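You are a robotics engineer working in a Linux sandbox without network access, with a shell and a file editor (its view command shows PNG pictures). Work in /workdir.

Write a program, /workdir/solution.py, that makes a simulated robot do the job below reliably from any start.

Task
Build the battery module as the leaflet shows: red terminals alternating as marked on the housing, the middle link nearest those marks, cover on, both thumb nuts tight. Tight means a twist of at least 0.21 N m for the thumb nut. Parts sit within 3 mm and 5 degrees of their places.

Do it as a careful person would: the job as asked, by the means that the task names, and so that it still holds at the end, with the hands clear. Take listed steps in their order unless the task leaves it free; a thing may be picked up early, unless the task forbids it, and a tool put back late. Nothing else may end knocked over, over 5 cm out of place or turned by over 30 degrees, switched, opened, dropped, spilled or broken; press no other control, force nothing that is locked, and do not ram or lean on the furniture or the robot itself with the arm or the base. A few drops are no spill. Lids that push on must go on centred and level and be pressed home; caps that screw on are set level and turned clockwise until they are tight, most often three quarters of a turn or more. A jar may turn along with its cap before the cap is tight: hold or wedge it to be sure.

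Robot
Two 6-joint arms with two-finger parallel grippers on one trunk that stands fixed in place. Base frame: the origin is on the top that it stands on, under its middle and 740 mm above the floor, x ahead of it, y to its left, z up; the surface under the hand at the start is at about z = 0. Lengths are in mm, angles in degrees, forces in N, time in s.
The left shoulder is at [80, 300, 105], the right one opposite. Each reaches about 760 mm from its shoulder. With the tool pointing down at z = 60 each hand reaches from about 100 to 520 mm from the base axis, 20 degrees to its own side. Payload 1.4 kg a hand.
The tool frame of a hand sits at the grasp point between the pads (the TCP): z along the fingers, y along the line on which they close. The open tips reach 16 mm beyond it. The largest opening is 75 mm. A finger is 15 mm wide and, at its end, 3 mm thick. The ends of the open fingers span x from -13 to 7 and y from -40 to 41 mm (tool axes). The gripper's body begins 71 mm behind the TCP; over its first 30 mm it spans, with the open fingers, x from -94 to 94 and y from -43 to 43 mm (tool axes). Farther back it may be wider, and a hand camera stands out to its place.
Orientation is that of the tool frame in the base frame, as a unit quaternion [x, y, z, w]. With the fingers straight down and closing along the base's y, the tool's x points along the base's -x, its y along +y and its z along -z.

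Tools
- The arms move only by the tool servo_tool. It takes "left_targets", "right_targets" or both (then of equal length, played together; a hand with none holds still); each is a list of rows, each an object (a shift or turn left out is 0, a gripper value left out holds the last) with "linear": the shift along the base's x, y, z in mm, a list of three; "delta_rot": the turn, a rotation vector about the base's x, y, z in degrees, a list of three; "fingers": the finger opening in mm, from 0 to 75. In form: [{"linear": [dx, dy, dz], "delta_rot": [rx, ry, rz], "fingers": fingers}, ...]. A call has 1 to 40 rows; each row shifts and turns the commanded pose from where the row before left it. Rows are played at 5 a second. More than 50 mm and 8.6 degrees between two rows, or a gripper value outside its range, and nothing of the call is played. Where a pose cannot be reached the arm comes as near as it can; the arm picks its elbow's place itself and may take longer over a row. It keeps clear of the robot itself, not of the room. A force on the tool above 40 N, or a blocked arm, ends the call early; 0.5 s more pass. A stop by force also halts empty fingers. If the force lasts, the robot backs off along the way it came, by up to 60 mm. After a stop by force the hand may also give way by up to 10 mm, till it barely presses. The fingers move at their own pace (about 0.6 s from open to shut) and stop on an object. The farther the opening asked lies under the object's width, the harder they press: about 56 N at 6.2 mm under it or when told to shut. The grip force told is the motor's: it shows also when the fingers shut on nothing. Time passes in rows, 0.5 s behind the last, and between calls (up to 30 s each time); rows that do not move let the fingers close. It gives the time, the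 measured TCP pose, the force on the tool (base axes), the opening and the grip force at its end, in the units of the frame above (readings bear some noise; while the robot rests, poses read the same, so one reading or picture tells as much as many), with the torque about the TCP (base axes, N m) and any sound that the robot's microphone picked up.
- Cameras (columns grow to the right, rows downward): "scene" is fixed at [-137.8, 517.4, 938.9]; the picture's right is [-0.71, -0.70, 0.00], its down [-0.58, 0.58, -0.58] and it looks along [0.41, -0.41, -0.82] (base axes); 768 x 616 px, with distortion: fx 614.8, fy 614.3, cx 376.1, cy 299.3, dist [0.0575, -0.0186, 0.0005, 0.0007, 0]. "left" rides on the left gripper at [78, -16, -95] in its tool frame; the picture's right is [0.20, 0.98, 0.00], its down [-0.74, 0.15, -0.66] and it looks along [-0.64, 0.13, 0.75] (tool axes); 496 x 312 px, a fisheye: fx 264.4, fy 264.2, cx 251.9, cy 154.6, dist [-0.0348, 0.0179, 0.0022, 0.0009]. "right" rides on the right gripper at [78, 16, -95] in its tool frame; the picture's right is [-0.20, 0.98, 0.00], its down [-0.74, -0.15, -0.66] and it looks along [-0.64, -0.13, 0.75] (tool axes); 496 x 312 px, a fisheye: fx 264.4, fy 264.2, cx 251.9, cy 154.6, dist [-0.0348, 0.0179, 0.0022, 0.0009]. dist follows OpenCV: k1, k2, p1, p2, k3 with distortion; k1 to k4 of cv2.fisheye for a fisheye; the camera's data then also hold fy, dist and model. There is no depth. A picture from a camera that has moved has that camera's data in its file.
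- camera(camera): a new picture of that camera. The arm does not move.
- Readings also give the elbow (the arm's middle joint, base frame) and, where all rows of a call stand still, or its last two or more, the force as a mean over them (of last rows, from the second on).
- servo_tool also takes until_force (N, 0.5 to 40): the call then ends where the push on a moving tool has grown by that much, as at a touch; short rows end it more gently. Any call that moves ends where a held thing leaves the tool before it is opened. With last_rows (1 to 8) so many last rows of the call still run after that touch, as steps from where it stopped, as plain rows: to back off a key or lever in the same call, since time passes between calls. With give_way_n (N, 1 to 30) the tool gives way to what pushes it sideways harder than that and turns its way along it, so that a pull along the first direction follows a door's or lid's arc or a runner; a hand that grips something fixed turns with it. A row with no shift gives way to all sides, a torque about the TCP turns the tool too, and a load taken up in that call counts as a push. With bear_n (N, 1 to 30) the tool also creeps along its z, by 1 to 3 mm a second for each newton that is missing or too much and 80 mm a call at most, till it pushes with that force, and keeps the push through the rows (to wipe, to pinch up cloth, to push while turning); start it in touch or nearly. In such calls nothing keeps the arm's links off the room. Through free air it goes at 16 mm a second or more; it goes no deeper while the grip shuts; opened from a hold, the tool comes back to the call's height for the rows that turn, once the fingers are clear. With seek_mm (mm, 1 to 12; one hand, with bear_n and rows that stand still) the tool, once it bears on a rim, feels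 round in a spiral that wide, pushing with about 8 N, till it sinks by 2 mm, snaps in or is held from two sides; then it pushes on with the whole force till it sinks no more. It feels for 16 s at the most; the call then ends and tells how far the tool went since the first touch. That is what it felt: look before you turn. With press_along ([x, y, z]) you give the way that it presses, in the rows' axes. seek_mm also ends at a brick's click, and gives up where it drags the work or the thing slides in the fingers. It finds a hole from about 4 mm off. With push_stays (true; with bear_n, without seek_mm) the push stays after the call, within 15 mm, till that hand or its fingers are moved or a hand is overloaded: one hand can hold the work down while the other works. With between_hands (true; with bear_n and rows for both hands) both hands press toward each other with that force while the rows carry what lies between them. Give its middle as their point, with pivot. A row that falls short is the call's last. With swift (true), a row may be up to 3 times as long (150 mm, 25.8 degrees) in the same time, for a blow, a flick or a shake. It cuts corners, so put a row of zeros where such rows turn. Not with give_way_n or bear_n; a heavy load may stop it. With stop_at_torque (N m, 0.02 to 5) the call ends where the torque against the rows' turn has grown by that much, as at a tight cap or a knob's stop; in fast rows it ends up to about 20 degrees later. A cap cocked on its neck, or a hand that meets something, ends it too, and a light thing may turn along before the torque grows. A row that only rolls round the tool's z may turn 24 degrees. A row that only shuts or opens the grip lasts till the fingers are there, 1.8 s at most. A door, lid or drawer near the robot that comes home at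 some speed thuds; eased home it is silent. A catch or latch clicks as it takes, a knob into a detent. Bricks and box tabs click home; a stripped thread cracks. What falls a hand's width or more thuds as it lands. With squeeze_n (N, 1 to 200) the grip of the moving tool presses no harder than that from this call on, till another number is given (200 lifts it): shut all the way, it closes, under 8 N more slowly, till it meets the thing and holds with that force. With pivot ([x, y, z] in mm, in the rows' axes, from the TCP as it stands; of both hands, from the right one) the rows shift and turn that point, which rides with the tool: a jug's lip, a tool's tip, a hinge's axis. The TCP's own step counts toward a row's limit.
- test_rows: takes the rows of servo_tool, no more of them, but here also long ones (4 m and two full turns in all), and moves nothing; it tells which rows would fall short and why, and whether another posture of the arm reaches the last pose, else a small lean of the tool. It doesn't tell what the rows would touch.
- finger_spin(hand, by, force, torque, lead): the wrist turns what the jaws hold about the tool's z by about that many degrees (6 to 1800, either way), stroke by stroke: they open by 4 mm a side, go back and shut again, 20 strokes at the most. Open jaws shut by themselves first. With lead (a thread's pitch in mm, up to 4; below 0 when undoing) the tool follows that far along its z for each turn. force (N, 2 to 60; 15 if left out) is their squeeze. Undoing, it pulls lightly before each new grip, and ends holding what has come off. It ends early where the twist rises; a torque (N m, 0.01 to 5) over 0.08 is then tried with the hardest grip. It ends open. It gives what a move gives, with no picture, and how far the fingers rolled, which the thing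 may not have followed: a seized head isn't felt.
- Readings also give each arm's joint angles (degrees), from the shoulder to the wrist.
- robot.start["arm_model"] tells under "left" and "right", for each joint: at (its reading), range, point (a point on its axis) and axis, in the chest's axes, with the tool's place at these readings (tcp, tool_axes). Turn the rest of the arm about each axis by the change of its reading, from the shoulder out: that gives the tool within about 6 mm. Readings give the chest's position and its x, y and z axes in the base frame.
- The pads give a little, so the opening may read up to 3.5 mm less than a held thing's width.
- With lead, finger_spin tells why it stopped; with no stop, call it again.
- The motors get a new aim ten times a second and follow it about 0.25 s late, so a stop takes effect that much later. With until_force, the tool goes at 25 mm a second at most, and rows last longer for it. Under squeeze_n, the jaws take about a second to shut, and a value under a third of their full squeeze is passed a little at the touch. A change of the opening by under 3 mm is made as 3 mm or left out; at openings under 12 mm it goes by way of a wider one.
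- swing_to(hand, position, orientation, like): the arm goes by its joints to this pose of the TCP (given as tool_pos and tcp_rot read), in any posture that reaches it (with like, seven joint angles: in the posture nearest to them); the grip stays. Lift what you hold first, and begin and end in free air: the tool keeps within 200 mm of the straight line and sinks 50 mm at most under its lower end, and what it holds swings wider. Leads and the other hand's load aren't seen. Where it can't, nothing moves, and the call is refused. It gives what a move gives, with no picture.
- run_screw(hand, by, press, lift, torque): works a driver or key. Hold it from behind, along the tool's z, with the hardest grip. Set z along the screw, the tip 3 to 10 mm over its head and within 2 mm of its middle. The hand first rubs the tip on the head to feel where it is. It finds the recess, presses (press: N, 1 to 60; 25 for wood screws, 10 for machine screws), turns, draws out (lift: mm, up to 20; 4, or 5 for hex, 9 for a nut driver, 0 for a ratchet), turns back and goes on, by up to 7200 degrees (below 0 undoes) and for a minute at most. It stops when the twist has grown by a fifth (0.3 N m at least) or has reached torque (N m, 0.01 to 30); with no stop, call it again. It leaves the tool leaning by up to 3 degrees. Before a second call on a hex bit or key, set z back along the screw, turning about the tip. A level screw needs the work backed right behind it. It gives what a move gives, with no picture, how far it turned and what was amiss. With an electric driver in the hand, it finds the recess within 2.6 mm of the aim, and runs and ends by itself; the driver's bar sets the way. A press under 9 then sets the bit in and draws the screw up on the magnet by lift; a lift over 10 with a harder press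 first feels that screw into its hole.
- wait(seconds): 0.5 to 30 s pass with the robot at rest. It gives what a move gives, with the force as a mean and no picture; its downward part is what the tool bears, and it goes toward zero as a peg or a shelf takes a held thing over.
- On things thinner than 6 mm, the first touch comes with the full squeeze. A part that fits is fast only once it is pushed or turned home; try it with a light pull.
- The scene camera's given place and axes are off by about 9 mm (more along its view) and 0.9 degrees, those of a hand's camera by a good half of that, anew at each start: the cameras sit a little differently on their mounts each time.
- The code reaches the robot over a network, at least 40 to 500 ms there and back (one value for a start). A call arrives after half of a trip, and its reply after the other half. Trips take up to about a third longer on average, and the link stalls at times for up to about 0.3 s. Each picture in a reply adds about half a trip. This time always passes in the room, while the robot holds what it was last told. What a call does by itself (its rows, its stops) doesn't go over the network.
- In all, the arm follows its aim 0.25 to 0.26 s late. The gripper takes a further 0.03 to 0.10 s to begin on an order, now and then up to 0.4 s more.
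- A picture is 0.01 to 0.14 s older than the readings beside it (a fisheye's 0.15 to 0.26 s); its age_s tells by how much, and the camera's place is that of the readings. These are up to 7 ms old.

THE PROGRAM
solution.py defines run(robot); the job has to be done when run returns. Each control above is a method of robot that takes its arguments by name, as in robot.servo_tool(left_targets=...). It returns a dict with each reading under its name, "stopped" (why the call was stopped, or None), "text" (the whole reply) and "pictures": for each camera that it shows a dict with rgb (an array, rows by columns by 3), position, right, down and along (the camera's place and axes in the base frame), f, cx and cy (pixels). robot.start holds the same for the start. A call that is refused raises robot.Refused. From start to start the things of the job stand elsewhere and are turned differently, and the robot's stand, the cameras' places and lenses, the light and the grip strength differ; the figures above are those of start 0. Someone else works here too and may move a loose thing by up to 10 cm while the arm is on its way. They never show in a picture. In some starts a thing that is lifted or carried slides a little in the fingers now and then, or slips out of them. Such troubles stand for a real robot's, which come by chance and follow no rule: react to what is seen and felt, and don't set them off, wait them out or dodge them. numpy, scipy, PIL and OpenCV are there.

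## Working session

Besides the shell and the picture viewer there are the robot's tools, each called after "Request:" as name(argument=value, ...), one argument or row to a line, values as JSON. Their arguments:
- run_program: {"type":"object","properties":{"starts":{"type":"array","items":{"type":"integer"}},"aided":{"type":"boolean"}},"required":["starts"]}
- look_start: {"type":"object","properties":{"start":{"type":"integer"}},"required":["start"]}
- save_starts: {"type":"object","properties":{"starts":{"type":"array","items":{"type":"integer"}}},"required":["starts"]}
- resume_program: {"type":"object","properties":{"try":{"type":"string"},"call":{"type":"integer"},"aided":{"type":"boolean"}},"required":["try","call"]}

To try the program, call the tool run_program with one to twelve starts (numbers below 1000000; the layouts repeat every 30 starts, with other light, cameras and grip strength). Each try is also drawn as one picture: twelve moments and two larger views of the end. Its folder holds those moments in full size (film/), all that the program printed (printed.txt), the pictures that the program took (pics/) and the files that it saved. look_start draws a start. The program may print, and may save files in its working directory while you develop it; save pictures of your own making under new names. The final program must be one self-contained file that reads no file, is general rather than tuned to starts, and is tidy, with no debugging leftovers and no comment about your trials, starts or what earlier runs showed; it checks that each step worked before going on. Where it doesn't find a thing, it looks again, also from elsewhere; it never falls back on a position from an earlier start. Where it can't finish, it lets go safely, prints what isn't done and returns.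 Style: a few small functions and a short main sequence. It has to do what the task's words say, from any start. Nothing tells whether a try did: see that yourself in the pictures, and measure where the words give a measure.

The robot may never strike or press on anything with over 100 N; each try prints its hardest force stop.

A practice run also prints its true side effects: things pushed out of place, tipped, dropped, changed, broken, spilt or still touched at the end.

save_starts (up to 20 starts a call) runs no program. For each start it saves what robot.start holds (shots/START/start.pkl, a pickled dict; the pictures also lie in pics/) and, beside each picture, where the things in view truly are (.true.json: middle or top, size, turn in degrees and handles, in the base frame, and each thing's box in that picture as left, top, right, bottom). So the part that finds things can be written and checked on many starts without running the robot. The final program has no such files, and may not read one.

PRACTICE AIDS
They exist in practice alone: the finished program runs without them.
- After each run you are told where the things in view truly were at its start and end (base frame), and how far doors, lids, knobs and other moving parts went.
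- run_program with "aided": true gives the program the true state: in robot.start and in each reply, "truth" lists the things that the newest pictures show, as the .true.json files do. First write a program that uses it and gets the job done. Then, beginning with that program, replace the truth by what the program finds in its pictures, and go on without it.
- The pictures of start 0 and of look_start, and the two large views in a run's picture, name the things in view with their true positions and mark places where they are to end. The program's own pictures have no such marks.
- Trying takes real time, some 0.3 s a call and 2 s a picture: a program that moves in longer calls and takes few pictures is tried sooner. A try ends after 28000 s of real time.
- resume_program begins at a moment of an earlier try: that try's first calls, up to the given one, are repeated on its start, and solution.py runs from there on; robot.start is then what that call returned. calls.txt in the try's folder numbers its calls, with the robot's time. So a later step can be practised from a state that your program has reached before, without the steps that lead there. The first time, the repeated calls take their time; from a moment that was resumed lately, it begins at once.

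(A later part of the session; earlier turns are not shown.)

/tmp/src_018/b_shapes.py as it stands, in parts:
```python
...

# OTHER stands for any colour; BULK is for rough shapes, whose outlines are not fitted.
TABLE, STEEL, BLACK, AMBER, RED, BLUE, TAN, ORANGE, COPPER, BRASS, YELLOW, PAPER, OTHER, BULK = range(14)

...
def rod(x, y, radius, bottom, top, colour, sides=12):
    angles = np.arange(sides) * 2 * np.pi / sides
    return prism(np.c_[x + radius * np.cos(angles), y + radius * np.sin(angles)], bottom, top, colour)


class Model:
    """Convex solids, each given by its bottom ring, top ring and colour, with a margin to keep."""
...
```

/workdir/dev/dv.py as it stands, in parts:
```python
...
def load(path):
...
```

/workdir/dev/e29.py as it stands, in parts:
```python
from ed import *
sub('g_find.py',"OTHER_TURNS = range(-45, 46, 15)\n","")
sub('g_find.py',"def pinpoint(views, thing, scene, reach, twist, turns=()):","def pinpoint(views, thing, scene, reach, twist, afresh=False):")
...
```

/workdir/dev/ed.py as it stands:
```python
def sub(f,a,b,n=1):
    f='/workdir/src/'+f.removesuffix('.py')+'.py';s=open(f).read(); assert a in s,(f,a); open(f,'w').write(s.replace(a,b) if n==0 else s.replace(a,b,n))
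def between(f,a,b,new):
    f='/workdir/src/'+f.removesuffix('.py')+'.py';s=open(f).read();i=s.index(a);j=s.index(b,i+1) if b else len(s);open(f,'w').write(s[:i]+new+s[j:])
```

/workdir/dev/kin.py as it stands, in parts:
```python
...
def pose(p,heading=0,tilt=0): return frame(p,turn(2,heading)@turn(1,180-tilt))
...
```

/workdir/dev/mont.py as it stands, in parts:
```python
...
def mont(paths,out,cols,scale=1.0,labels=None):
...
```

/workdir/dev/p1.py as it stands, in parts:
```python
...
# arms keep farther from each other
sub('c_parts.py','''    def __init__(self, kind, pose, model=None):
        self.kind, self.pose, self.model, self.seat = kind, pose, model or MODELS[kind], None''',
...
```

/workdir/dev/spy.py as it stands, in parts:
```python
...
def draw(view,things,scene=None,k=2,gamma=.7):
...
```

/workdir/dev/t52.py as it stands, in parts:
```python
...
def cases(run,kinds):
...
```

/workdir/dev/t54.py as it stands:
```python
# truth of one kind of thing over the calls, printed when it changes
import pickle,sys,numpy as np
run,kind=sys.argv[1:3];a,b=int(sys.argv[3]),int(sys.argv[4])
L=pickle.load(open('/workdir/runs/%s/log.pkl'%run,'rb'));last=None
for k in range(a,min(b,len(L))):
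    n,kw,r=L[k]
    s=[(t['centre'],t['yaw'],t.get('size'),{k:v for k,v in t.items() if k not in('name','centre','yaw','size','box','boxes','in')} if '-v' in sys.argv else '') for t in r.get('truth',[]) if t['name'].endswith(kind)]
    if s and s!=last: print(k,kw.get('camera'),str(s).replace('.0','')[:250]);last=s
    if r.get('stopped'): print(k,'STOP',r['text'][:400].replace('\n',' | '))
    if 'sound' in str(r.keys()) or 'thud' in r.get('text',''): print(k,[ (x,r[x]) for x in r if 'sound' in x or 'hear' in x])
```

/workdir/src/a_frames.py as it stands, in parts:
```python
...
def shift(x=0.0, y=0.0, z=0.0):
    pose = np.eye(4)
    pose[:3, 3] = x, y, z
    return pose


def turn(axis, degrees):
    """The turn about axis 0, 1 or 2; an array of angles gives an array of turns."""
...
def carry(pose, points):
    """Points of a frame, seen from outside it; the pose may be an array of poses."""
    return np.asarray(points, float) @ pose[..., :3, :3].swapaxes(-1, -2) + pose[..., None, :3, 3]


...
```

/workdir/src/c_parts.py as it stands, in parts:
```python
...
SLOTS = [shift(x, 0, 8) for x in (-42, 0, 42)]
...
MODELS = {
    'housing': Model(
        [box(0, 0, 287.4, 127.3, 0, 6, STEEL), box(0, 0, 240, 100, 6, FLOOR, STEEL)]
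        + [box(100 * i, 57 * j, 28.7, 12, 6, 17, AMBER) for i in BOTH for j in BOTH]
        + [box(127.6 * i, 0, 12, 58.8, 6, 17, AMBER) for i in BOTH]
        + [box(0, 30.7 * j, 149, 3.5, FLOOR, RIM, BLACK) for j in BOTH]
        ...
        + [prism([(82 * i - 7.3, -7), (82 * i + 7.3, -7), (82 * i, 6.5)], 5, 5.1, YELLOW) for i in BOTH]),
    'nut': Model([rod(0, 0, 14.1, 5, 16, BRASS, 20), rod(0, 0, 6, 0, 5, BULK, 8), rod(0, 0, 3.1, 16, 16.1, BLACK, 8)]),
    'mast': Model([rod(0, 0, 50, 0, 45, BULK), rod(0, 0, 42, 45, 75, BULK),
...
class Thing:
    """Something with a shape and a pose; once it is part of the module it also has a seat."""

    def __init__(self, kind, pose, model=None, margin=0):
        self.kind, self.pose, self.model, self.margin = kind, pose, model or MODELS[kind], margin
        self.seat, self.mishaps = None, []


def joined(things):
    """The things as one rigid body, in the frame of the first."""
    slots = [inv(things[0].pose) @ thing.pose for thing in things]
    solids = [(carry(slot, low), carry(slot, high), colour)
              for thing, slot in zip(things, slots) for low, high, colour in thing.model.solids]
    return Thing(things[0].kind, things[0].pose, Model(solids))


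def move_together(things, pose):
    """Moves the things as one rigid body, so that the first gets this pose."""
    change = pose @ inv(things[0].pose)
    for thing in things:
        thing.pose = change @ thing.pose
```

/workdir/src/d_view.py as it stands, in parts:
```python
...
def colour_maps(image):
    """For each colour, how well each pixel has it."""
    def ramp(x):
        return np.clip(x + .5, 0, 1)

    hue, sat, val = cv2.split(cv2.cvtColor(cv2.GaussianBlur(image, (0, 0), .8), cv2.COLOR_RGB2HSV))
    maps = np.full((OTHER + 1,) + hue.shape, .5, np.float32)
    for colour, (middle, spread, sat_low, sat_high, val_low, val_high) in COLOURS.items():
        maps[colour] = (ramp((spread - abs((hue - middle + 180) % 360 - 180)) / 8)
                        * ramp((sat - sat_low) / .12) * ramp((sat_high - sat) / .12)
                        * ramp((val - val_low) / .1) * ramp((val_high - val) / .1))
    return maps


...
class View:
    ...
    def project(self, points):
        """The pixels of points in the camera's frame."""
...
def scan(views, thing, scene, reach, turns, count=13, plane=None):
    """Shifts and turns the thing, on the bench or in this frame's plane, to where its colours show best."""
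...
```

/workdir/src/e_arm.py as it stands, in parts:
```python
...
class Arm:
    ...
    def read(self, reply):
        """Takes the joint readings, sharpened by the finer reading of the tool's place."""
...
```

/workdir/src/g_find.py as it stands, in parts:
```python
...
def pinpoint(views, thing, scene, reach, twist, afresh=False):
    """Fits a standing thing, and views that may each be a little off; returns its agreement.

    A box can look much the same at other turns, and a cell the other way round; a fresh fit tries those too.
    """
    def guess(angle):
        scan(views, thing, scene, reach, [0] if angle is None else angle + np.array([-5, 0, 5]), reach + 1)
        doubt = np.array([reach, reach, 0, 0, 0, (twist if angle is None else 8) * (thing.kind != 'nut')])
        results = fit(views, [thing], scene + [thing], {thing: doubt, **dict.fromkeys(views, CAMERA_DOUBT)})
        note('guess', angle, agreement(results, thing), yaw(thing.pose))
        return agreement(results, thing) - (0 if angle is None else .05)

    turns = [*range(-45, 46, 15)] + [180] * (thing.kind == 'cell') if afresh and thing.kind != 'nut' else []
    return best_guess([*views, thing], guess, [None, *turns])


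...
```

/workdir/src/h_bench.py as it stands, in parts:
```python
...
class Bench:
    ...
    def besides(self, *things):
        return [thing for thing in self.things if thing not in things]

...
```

```bash
cd /workdir/dev; for s in 029_start43 029_start45 029_start48 027_start97; do echo == $s; grep -v -e register -e ' spot ' -e checkpoint -e guess -e '] measure' ../runs/$s/notes.txt | grep -B3 -A2 'MISHAP stopped' | cut -c1-150; done; grep -n 'sound\|thud' ../runs/029_start43/calls.txt | head; python3 - <<'E'
import pickle
for s in '029_start43','029_start45','029_start48','027_start97':
    L=pickle.load(open('/workdir/runs/%s/log.pkl'%s,'rb'))
    for k,(n,kw,r) in enumerate(L):
        if r.get('stopped') and 'left the tool' in r['stopped']:
            print(s,k,[ (x,r[x]) for x in r if not any(w in x for w in ('left','right','pictures','truth','text','chest'))])
E
```

```text
== 029_start43
[306 c954 r1075] locate nut 0.51 [0.1 -0.1 0 0 0 0 ] [0 -0.1 0 0 0 0 ]
[308 c959 r1078] locate nut 0.49 [1.7 -0.5 0 0 0 0 ] [0 0 -0.1 0 0 0 ]
[311 c968 r1082] gripped 26.80 59.90 [-0.6 0.7 -0.7 -0.1 -0.1 -0.1]
[313 c976 r1092] MISHAP stopped in row 12 (right hand): the held thing left the tool; the commanded pose is now the measured one
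[339 c1047 r1177] MOVE nut right (15,0,22) 60 0 0 0 -4.66 [253.7 93.5 0 0 0 0 ] [364.6 -203.3 137.5 0 0 -0.6]
[343 c1076 r1204] locate nut 0.54 [-2 -0.6 0 0 0 0 ] [-0.1 -1.2 0.7 0.2 0 0 ]
--
[978 c3401 r3541] locate nut 0.64 [0.8 0 0 0 0 0 ] [-0.1 1.5 -0.7 -0.2 0 0 ]
[980 c3405 r3545] locate nut 0.58 [-0.4 -2.4 0 0 0 0 ] [0 0 0 0.1 0 0 ]
[983 c3415 r3549] gripped 26.60 59.50 [-1.8 0.3 -0.5 -0.1 -0.3 0 ]
[985 c3420 r3553] MISHAP stopped in row 8 (left hand): the held thing left the tool; the commanded pose is now the measured one
[1002 c3464 r3666] MOVE nut right (15,0,30) 60 0 0 0 -15.17 [338.8 144.8 0 0 0 0 ] [366.7 1.7 137.5 0 0 29.4]
[1006 c3510 r3691] locate nut 0.34 [-2 1 0 0 0 -0.] [-0.2 -2.2 0.9 0.3 0 0 ]
== 029_start45
[529 c1585 r1679] locate nut 0.51 [0 -0.9 0 0 0 0 ] [0.1 -0.6 0.3 0.1 0 0 ]
[531 c1589 r1682] locate nut 0.62 [1.2 0.9 0 0 0 0 ] [0 -0.4 0.2 0 0 0 ]
[534 c1599 r1687] gripped 26.50 56.00 [0.4 0.6 0.4 0 0.1 -0.2]
[535 c1601 r1689] MISHAP stopped in row 5 (left hand): the held thing left the tool; the commanded pose is now the measured one
[542 c1618 r1702] MOVE nut left (15,0,38) 60 0 0 0 -8.66 [489 143.3 0 0 0 0 ] [378.7 98.1 137.5 0 0 45.5]
[546 c1638 r1714] locate nut 0.57 [2.2 -0.5 0 0 0 0 ] [0 -0.2 0 0 0 0 ]
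== 029_start48
[345 c1065 r1197] locate cover 0.57 [-2.3 2.3 0 0 0 -0.5] [0 -0.1 0.1 0.1 -0.1 -0.3]
[347 c1070 r1201] locate cover 0.48 [2.6 -0.8 0 0 0 0.2] [-0.1 -0.9 0.3 0.1 -0.2 -0.4]
[350 c1080 r1207] gripped 59.40 57.90 [-0.4 -0.4 -0.5 0.1 0 0.1]
[352 c1085 r1211] MISHAP stopped in row 1 (right hand): the held thing left the tool; the commanded pose is now the measured one
[362 c1114 r1237] MOVE cover right (19,0,34) 60 0 0 0 -7.57 [99.4 161 0 0 0 12.8] [361.6 -2.5 132.5 0 0 88.7]
[366 c1138 r1257] locate cover 0.43 [3.1 0.2 0 0 0 0.4] [-0.1 -0.5 0.1 -0.1 -0.1 -0.1]
== 027_start97
[170 c507 r517] locate cell 0.67 131 [2.2 2.7 0 0 0 -0.2] [0.1 -0.6 0.2 0.1 0 0.1]
[173 c515 r521] locate cell 0.66 150 [-0.2 0 0 0 0 0.1] [0 -0.1 0 0.1 0 0 ]
[176 c525 r526] gripped 25.80 60.50 [-0.2 -0.1 -0.1 0 -0.1 0 ]
[177 c527 r528] MISHAP stopped in row 6 (left hand): the held thing left the tool; the commanded pose is now the measured one
[183 c539 r536] MOVE cell left (89,270,26) 60 0 0 17 -10.70 [429.5 445.2 0 0 0 167 ] [371.5 230.7 16 0 0 89.4]
[187 c550 r545] locate cell 0.69 131 [2.7 -1.5 0 0 0 9.7] [0 -0.6 0.3 0.1 -0.5 0.5]
--
[219 c641 r624] locate cell 0.75 161 [3.4 -0.7 0 0 0 -0.3] [0 -0.1 0.1 0.4 0.1 0.1]
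[222 c650 r628] locate cell 0.76 190 [0.7 1.2 0 0 0 -0.2] [-0.1 0.3 -0.2 0.3 0 0 ]
[225 c660 r632] gripped 55.70 59.60 [0.9 0.3 0.1 0 0.2 0.1]
[226 c662 r633] MISHAP stopped in row 6 (left hand): the held thing left the tool; the commanded pose is now the measured one
[233 c676 r645] MOVE cell left (85,180,14) 60 0 0 0 -12.02 [464.7 324.7 0 0 0 -152.1] [247.4 504.1 0 0 0 143.8]
[236 c685 r651] locate cell 0.73 155 [1.8 0.1 0 0 0 -0.5] [0 -0.1 0.1 0.3 0.1 0.1]
029_start43 313 [('stopped', 'stopped in row 12 (right hand): the held thing left the tool; the commanded pose is now the measured one'), ('clock', 976.1), ('heard', 'thud')]
029_start43 985 [('stopped', 'stopped in row 8 (left hand): the held thing left the tool; the commanded pose is now the measured one'), ('clock', 3420.5)]
029_start45 535 [('stopped', 'stopped in row 5 (left hand): the held thing left the tool; the commanded pose is now the measured one'), ('clock', 1601.2)]
029_start48 352 [('stopped', 'stopped in row 1 (right hand): the held thing left the tool; the commanded pose is now the measured one'), ('clock', 1084.8)]
027_start97 177 [('stopped', 'stopped in row 6 (left hand): the held thing left the tool; the commanded pose is now the measured one'), ('clock', 527.3)]
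027_start97 226 [('stopped', 'stopped in row 6 (left hand): the held thing left the tool; the commanded pose is now the measured one'), ('clock', 662.5)]
```

```bash
cd /workdir/dev; python3 t54.py 029_start43 nut 309 318 -v;  python3 t54.py 029_start43 nut 981 1050; echo; python3 t54.py 029_start45 nut 532 540; python3 t54.py 029_start48 cover 348 356;  python3 t54.py 027_start97 'small cell' 175 180;  python3 t54.py 027_start97 'small cell' 224 229; grep -h -B0 'left the tool' ../runs/0{17,20,23,26}*/notes.txt | cut -c1-100
```

```text
309 None [([260, 92, 8], -93, [28, 28, 16], {'tilt': 0, 'foot_top_z': [0, 16]}), ([282, -76, 8], 178, [28, 28, 16], {'tilt': 0, 'foot_top_z': [0, 16]})]
312 None [([260, 92, 8], -93, [28, 28, 16], {'tilt': 0, 'foot_top_z': [0, 16]}), ([281, -77, 29], 178, [28, 28, 16], {'tilt': 0, 'foot_top_z': [21, 37]})]
313 None [([260, 92, 8], -93, [28, 28, 16], {'tilt': 0, 'foot_top_z': [0, 16]}), ([346, -262, 8], -100, [28, 28, 16], {'tilt': 180, 'foot_top_z': [0, 16]})]
313 STOP clock: 976.1 | left_tool_pos: [193.8, 75.8, 216.1] | left_tcp_rot: [0.941, -0.032, 0.325, 0.093] | left_contact_force: [0.9, 0.4, 0.1] | left_moment: [-0.02, -0.02, -0.03] | left_grip_width: 65.8 | left_grasp_force: 0.1 | left_joint angles: [90.4, -21.2, 0.0, 116.3, 70.9, 127.3, -98.2] | left_elbow: [60.8, 374.9, 351.1] | right_tool_pos: [238.4, -92.4, 176.3] | right_tcp_rot: [-0.113, 0.967, 0.141, 0.178] | right_conta
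313 [('heard', 'thud')]
983 None [([373, -203, 145], -124, [28, 28, 16], ''), ([383, 211, 8], -64, [28, 28, 16], '')]
984 None [([373, -203, 145], -124, [28, 28, 16], ''), ([383, 211, 26], -64, [28, 28, 16], '')]
985 None [([373, -203, 145], -124, [28, 28, 16], ''), ([346, 147, 13], 125, [28, 28, 16], '')]
985 STOP clock: 3420.5 | left_tool_pos: [398.4, 224.0, 167.7] | left_tcp_rot: [0.125, 0.931, -0.015, 0.342] | left_contact_force: [0.1, 0.7, -0.6] | left_moment: [0.0, -0.01, 0.0] | left_grip_width: 0.0 | left_grasp_force: 42.1 | left_joint angles: [14.1, -9.9, 0.0, 110.2, 39.7, 92.5, -2.1] | left_elbow: [35.0, 306.0, 364.9] | right_tool_pos: [495.7, -96.0, 224.5] | right_tcp_rot: [0.609, 0.689, 0.31, -0.242] | right_contact_fo
1013 None [([373, -203, 145], -124, [28, 28, 16], ''), ([346, 148, 34], 125, [28, 28, 16], '')]
1014 None [([373, -203, 145], -124, [28, 28, 16], ''), ([372, 5, 173], 154, [28, 28, 16], '')]
1015 None [([373, -203, 145], -124, [28, 28, 16], ''), ([374, 6, 165], 154, [28, 28, 16], '')]
1020 None [([373, -203, 145], -124, [28, 28, 16], ''), ([373, 5, 182], 154, [28, 28, 16], '')]
1021 None [([373, -203, 145], -124, [28, 28, 16], ''), ([370, 3, 178], 155, [28, 28, 16], '')]
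1022 None [([373, -203, 145], -124, [28, 28, 16], ''), ([375, 7, 174], 155, [28, 28, 16], '')]
1023 None [([373, -203, 145], -124, [28, 28, 16], ''), ([376, 7, 173], 154, [28, 28, 16], '')]
1024 None [([373, -203, 145], -124, [28, 28, 16], ''), ([375, 7, 165], 154, [28, 28, 16], '')]
1027 None [([373, -203, 145], -124, [28, 28, 16], ''), ([375, 7, 166], 154, [28, 28, 16], '')]
1028 None [([373, -203, 145], -124, [28, 28, 16], ''), ([375, 6, 166], 154, [28, 28, 16], '')]
1029 None [([373, -203, 145], -124, [28, 28, 16], ''), ([375, 6, 187], 154, [28, 28, 16], '')]
1030 None [([373, -203, 145], -124, [28, 28, 16], ''), ([375, 5, 186], 154, [28, 28, 16], '')]
1031 None [([373, -203, 145], -124, [28, 28, 16], ''), ([147, -55, 53], 126, [28, 28, 16], '')]
1032 None [([373, -203, 145], -124, [28, 28, 16], ''), ([146, -55, 52], 126, [28, 28, 16], '')]
1033 None [([373, -203, 145], -124, [28, 28, 16], ''), ([145, -57, 34], 126, [28, 28, 16], '')]
1034 None [([373, -203, 145], -124, [28, 28, 16], ''), ([145, -60, 34], 126, [28, 28, 16], '')]
1037 None [([373, -203, 145], -124, [28, 28, 16], ''), ([148, -61, 33], 126, [28, 28, 16], '')]
1040 None [([373, -203, 145], -124, [28, 28, 16], ''), ([148, -59, 13], 125, [28, 28, 16], '')]
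1041 None [([373, -203, 145], -124, [28, 28, 16], ''), ([148, -59, 13], 126, [28, 28, 16], '')]

532 None [([484, 150, 8], -87, [28, 28, 16], ''), ([373, -103, 145], 46, [28, 28, 16], '')]
535 None [([485, 147, 8], -111, [28, 28, 16], ''), ([373, -103, 145], 46, [28, 28, 16], '')]
535 STOP clock: 1601.2 | left_tool_pos: [480.1, 150.9, 49.2] | left_tcp_rot: [0.249, 0.936, -0.08, 0.235] | left_contact_force: [-0.4, 0.9, -0.6] | left_moment: [0.03, -0.02, 0.01] | left_grip_width: 0.0 | left_grasp_force: 39.5 | left_joint angles: [17.7, 24.2, 0.0, 94.4, 33.6, 82.4, -10.1] | left_elbow: [181.9, 261.0, 345.9] | right_tool_pos: [484.2, -121.7, 176.1] | right_tcp_rot: [-0.55, 0.817, -0.09, 0.151] | right_contact
348 None [([109, 158, 13], 15, [232, 58, 25], '')]
350 None [([110, 158, 13], 15, [232, 58, 25], '')]
351 None [([110, 156, 13], 14, [232, 58, 25], '')]
352 STOP clock: 1084.8 | left_tool_pos: [448.8, 400.7, 196.0] | left_tcp_rot: [0.848, -0.347, 0.345, 0.203] | left_contact_force: [0.8, 0.2, -0.4] | left_moment: [-0.01, -0.01, -0.01] | left_grip_width: 26.9 | left_grasp_force: 0.0 | left_joint angles: [-36.7, 20.2, 0.0, 84.0, 75.2, 42.8, 99.1] | left_elbow: [149.0, 365.9, 352.9] | right_tool_pos: [118.6, 143.3, 54.2] | right_tcp_rot: [0.757, -0.602, -0.215, -0.133] | right_con
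175 None [([423, 432, 54], 179, [26, 56, 108], ''), ([465, 315, 54], -152, [26, 56, 108], ''), ([373, 181, 70], -90, [26, 56, 108], ''), ([373, 257, 70], -90, [26, 56, 108], '')]
177 None [([425, 435, 54], 179, [26, 56, 108], ''), ([465, 315, 54], -152, [26, 56, 108], ''), ([373, 181, 70], -90, [26, 56, 108], ''), ([373, 257, 70], -90, [26, 56, 108], '')]
177 STOP clock: 527.3 | left_tool_pos: [422.4, 422.5, 122.0] | left_tcp_rot: [-0.658, 0.705, 0.207, 0.163] | left_contact_force: [-0.9, 0.0, 0.0] | left_moment: [0.01, -0.02, -0.01] | left_grip_width: 0.0 | left_grasp_force: 40.3 | left_joint angles: [-11.5, 23.1, 0.0, 77.6, 75.3, 120.4, 73.5] | left_elbow: [181.1, 324.9, 348.1] | right_tool_pos: [281.5, 4.4, 192.2] | right_tcp_rot: [0.955, -0.276, 0.046, -0.1] | right_contact_
224 None [([373, 219, 70], 90, [26, 56, 108], ''), ([465, 315, 54], -152, [26, 56, 108], ''), ([373, 181, 70], -90, [26, 56, 108], ''), ([373, 257, 70], -90, [26, 56, 108], '')]
225 None [([373, 219, 70], 90, [26, 56, 108], ''), ([465, 315, 54], -153, [26, 56, 108], ''), ([373, 181, 70], -90, [26, 56, 108], ''), ([373, 257, 70], -90, [26, 56, 108], '')]
226 None [([373, 219, 70], 90, [26, 56, 108], ''), ([464, 315, 54], -152, [26, 56, 108], ''), ([373, 181, 70], -90, [26, 56, 108], ''), ([373, 257, 70], -90, [26, 56, 108], '')]
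226 STOP clock: 662.5 | left_tool_pos: [461.4, 313.5, 118.7] | left_tcp_rot: [-0.216, 0.966, 0.057, 0.133] | left_contact_force: [-0.9, 0.4, 0.2] | left_moment: [0.02, -0.04, 0.0] | left_grip_width: 38.9 | left_grasp_force: 60.4 | left_joint angles: [-0.5, 25.2, 0.0, 74.5, 66.7, 99.5, 23.6] | left_elbow: [192.0, 301.1, 344.0] | right_tool_pos: [148.0, 141.1, 184.7] | right_tcp_rot: [0.95, 0.034, 0.252, -0.181] | right_contact_f
[93 c1475 r755] TROUBLE stopped in row 12 (right hand): the held thing left the tool; the commanded 
--
[286 c791 r691] MISHAP stopped in row 6 (left hand): the held thing left the tool; the commanded pos
--
[120 c361 r315] MISHAP stopped in row 5 (left hand): the held thing left the tool; the commanded pos
--
[359 c1068 r989] MISHAP stopped in row 6 (left hand): the held thing left the tool; the commanded po
--
[258 c743 r675] MISHAP stopped in row 6 (left hand): the held thing left the tool; the commanded pos
--
[130 c2072 r641] TROUBLE stopped in row 4 (left hand): the held thing left the tool; the commanded p
```

```bash
cd /workdir/dev; d=../runs/029_start43; ls $d/v06[6-9]* $d/v09[7-9]* $d/v10* ; python3 -c "
import cv2,numpy as np
d='/workdir/runs/029_start43/'
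def c(n,k=0):
    im=cv2.imread(d+n);return cv2.resize(im[624*k:624*(k+1)],(744,468))
ims=[c('v671_loc.jpg'),c('v306_loc.jpg'),c('v680_mea.jpg'),c('v680_mea.jpg',1),c('v1006_loc.jpg'),c('v1046_loc.jpg')]
cv2.imwrite('a.png',np.vstack([np.hstack(ims[i:i+2]) for i in (0,2,4)]))"
```

```text
../runs/029_start43/v067_mea.jpg
../runs/029_start43/v1006_loc.jpg
../runs/029_start43/v1009_loc.jpg
../runs/029_start43/v1017_mea.jpg
../runs/029_start43/v1026_mea.jpg
../runs/029_start43/v1036_mea.jpg
../runs/029_start43/v1039_mea.jpg
../runs/029_start43/v1046_loc.jpg
../runs/029_start43/v106_mea.jpg
../runs/029_start43/v109_mea.jpgls: cannot access '../runs/029_start43/v09[7-9]*': No such file or directory
```

View /workdir/dev/a.png

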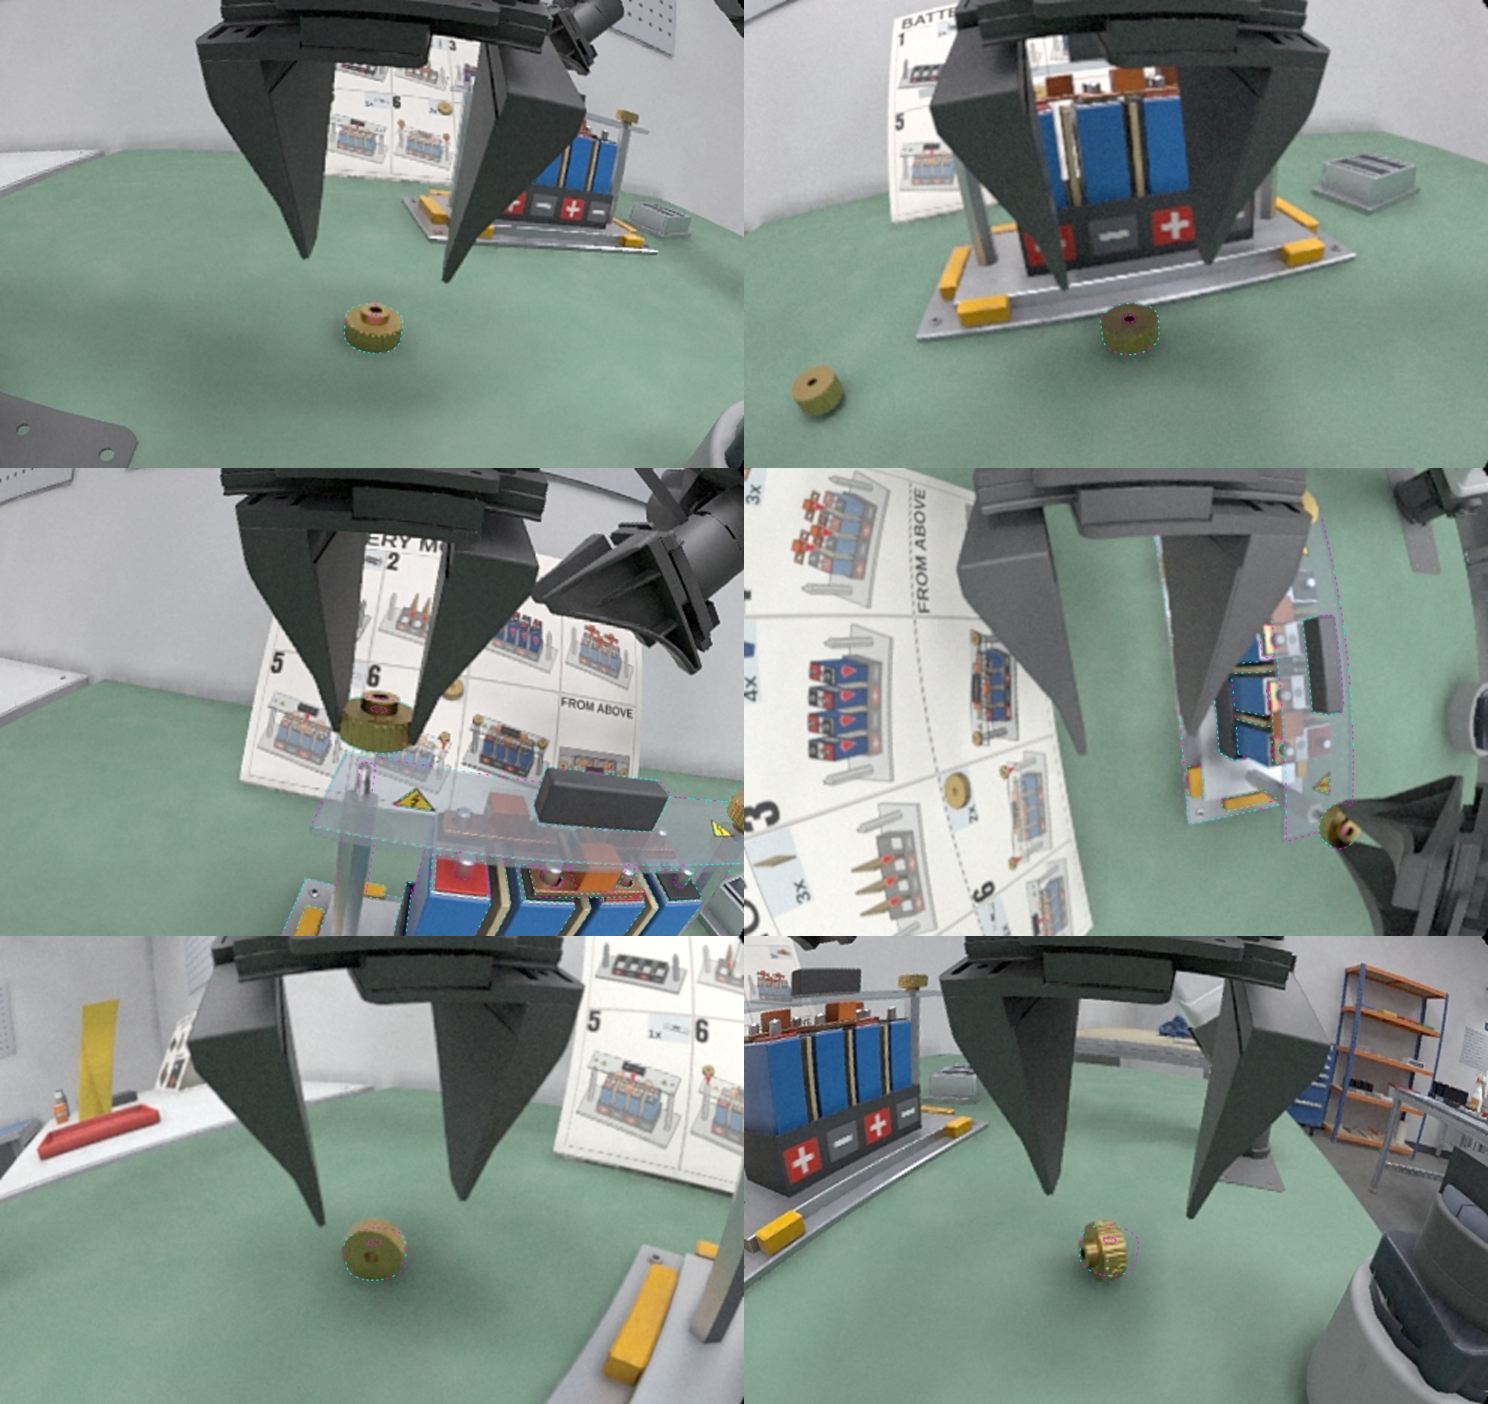

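```bash
cd /workdir/dev; cat > t55.py <<'E'
import pickle,glob,re,os,numpy as np
n=0
for d in sorted(glob.glob('/workdir/runs/0*')):
    if not os.path.exists(d+'/notes.txt') or int(os.path.basename(d)[:3])<15: continue
    t=open(d+'/notes.txt').read();g=t.count('gripped');n+=g
    if 'left the tool' not in t and 'slipped' not in t: continue
    L=pickle.load(open(d+'/log.pkl','rb'))
    for k,(nm,kw,r) in enumerate(L):
        if r.get('stopped') and 'left the tool' in r['stopped']:
            side='left' if 'left hand' in r['stopped'] else 'right'
            mv=[m for m in re.finditer(r'\[(\d+) .*MOVE (\w+)',t) if int(m[1])<k]
            gr=[m for m in re.finditer(r'\[(\d+) c(\d+).*gripped',t) if int(m[1])<k]
            tl=[(x['name'][-5:],x['centre'],x['tilt']) for j in range(k,min(k+4,len(L))) for x in L[j][2].get('truth',[]) if x.get('tilt',0)>10][:1]
            print(os.path.basename(d),k,mv and mv[-1][2],'pick no',len(gr),'of',g,'z',r[side+'_tool_pos'][2],r.get('heard'),tl)
print('grips',n)
E
python3 t55.py
```

```text
017_start26 93 [] pick no 0 of 0 z 172.1 None []
019_start32 466 nut pick no 12 of 13 z 160.9 None []
019_start42 599 nut pick no 14 of 15 z 165.1 None []
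019_start44 484 nut pick no 13 of 14 z 159.9 None []
020_start66 286 cell pick no 10 of 16 z 180.9 None []
020_start68 120 cell pick no 4 of 18 z 158.7 None []
020_start68 359 cell pick no 7 of 18 z 116.7 None []
023_start69 258 cell pick no 9 of 19 z 130.2 None []
026_start69 130 [] pick no 0 of 0 z 216.4 None []
027_start97 177 cell pick no 6 of 16 z 122.0 None []
027_start97 226 cell pick no 8 of 16 z 118.7 None []
029_start43 313 nut pick no 12 of 19 z 176.3 thud [('b nut', [346.0, -262.0, 8.0], 180)]
029_start43 985 nut pick no 18 of 19 z 167.7 None [('b nut', [346.0, 147.0, 13.0], 90)]
029_start45 535 nut pick no 14 of 15 z 49.2 None []
029_start48 352 cover pick no 11 of 14 z 54.2 None []
grips 523
```

```bash
cd /workdir/dev; cp -r ../src /workdir/dev/src_029; cat > e31.py <<'E'
from ed import *
between('c_parts.py',"def joined(things):","def move_together",'''def lying(kind, pose):
    """The part, turned like this pose, with its middle over the origin and its lowest point on the bench."""
    corners = carry(pose, MODELS[kind].edges[:, 0])
    return shift(*-carry(pose, MODELS[kind].middle)[0, :2], -corners[:, 2].min()) @ pose


# The ways in which a part can come to rest: upright first, then fallen over.
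RESTS = {kind: [SLOTS[1] if kind == 'separator' else shift()] + [lying(kind, turn(*fall)) for fall in falls]
         for kind, falls in {'holder': [], 'cover': [], 'separator': [(1, 90)], 'link': [(0, 90), (0, 180)],
                             'cell': itertools.product((0, 1), (90, -90)), 'nut': [(1, 90), (1, 180)]}.items()}


def upright(pose):
    return pose[2, 2] > .99


def bodies(things, upset=False):
    """The things as one rigid body on the bench: as it rests now and, if it may be upset, in every other way."""
    first = things[0]
    rests = sorted(RESTS[first.kind], key=lambda rest: -rest[2, :3] @ first.pose[2, :3])
    for rest in rests if upset else rests[:1]:
        slots = [rest @ inv(first.pose) @ thing.pose for thing in things]
        solids = [(carry(slot, low), carry(slot, high), colour)
                  for thing, slot in zip(things, slots) for low, high, colour in thing.model.solids]
        yield Thing(first.kind, first.pose @ inv(rests[0]), Model(solids), rest=rest)


''')
sub('c_parts.py','''    """Something with a shape and a pose; once it is part of the module it also has a seat."""

    def __init__(self, kind, pose, model=None, margin=0):
        self.kind, self.pose, self.model, self.margin = kind, pose, model or MODELS[kind], margin
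        self.seat, self.mishaps = None, []
''','''    """Something with a shape and a pose; once it is part of the module it also has a seat."""

    def __init__(self, kind, pose, model=None, margin=0, rest=np.eye(4)):
        self.kind, self.pose, self.model, self.margin = kind, pose, model or MODELS[kind], margin
        self.rest, self.seat, self.mishaps = rest, None, []
        self.round = kind == 'nut' and abs(rest[2, 2]) > .5
''')
sub('g_find.py',"(twist if angle is None else 8) * (thing.kind != 'nut')]","0 if thing.round else twist if angle is None else 8]")
sub('g_find.py',"[180] * (thing.kind == 'cell') if afresh and thing.kind != 'nut' else []","[180] * (thing.kind == 'cell' or not upright(thing.rest))")
sub('g_find.py',"guess, [None, *turns])","guess, [None, *turns] if afresh and not thing.round else [None])")
E
python3 e31.py; export OMP_NUM_THREADS=1 OPENBLAS_NUM_THREADS=1; cat > t56.py <<'E'
import off,sys
from off import *
from t52 import cases
off.note=off.show=lambda *a:None
MODELS['nut']=Model([rod(0, 0, 14.1, 5, 16, BRASS, 20), rod(0, 0, 7, 0, 5, OTHER, 12), rod(0, 0, 3.1, -.1, 16.1, BLACK, 8)])
ims=[]
for k,f,b,arm,v,p in cases('029_start43',['nut']):
    if k in(305,307,342,344) or not f and k<1000: 
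        if k!=672 and k!=307: continue
    row=[]
    for body in bodies([p],True):
        w=copy.copy(v);sc=b.besides(p)
        scan([w],body,sc,18,[0] if body.round else range(0,360,15),11);q=pinpoint([w],body,sc,8,12,True)
        row.append((q,body,w))
    print(k,['%.2f'%r[0] for r in row])
    for q,body,w in row:
        im=draw(w,[body],k=5)[::-1,::-1];u=(w.project(carry(inv(w.pose)@body.pose,body.model.middle))[0]*5).astype(int)
        im=np.pad(im,((150,150),(150,150),(0,0)));ims.append(im[u[1]:u[1]+300,u[0]:u[0]+300][::-1,::-1][25:275,25:275].copy())
mont(ims,'/workdir/dev/a.png',6)
E
python3 t56.py
```

```text
307 ['0.52', '0.29', '0.39']
494 ['0.63', '0.31', '0.64']
651 ['0.69', '0.40', '0.59']
670 ['0.66', '0.43', '0.65']
672 ['0.64', '0.37', '0.69']
823 ['0.64', '0.22', '0.68']
977 ['0.70', '0.43', '0.63']
1005 ['0.33', '0.67', '0.29']
1008 ['0.30', '0.59', '0.33']
1045 ['0.22', '0.57', '0.26']
```

View /workdir/dev/a.png

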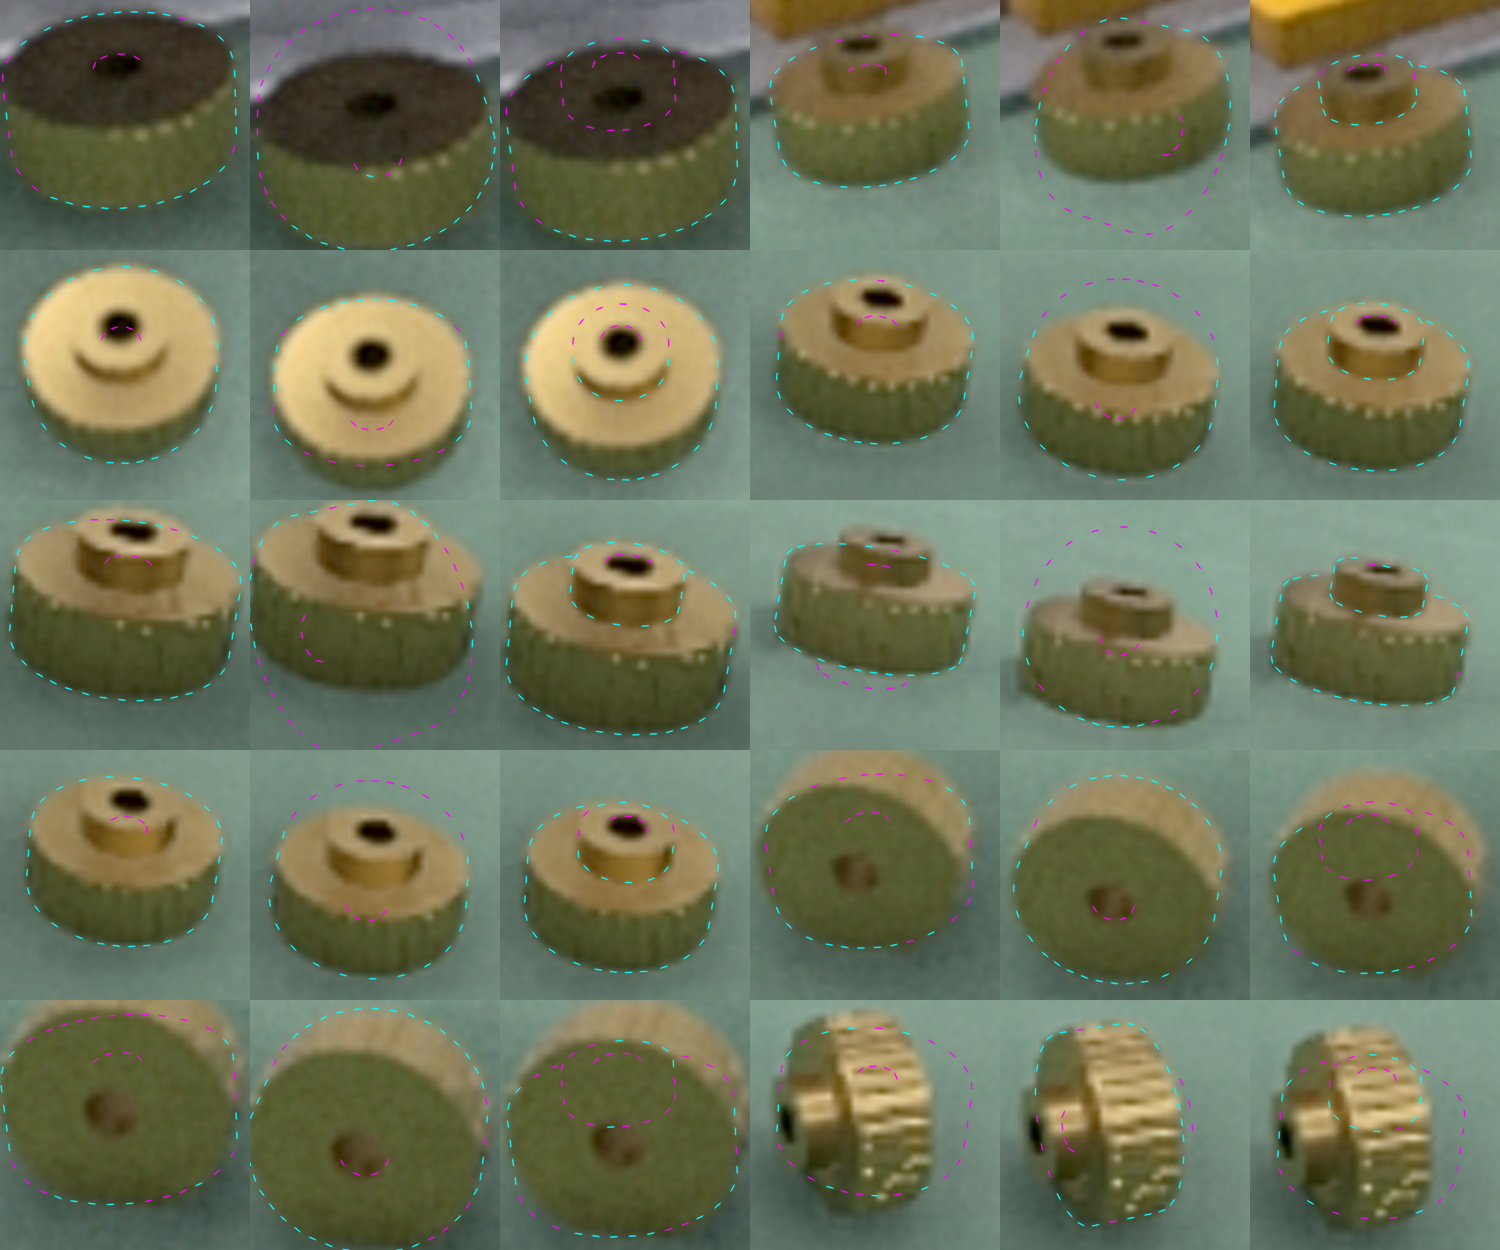

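```bash
cd /workdir/dev; cat > e32.py <<'E'
from ed import *
sub('b_shapes.py',"""# OTHER stands for any colour; BULK is for rough shapes, whose outlines are not fitted.
TABLE, STEEL, BLACK, AMBER, RED, BLUE, TAN, ORANGE, COPPER, BRASS, YELLOW, PAPER, OTHER, BULK = range(14)""",
"""# A HOLE is darker than what is round it; OTHER is any colour; BULK is for rough shapes that are not fitted.
TABLE, STEEL, BLACK, AMBER, RED, BLUE, TAN, ORANGE, COPPER, BRASS, YELLOW, PAPER, HOLE, OTHER, BULK = range(15)""")
sub('c_parts.py',"""Model([rod(0, 0, 14.1, 5, 16, BRASS, 20), rod(0, 0, 6, 0, 5, BULK, 8), rod(0, 0, 3.1, 16, 16.1, BLACK, 8)]),""",
"""Model(
        [rod(0, 0, 14.1, 5, 16, BRASS, 20), rod(0, 0, 6.6, .1, 5, BRASS)]
        + [rod(0, 0, 2.8, z, z + .1, HOLE) for z in (0, 16)]),""")
sub('d_view.py',"    return maps\n","    maps[HOLE] = ramp((.8 - val / (cv2.GaussianBlur(val, (0, 0), 5) + .01)) / .2)\n    return maps\n")
E
python3 e32.py; export OMP_NUM_THREADS=1 OPENBLAS_NUM_THREADS=1; sed -i '/^MODELS/d' t56.py; python3 t56.py
```

```text
307 ['0.63', '0.30', '0.48']
494 ['0.65', '0.27', '0.77']
651 ['0.59', '0.39', '0.82']
670 ['0.58', '0.35', '0.83']
672 ['0.64', '0.37', '0.83']
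823 ['0.56', '0.26', '0.76']
977 ['0.61', '0.44', '0.82']
1005 ['0.30', '0.68', '0.38']
1008 ['0.29', '0.60', '0.38']
1045 ['0.26', '0.72', '0.26']
```

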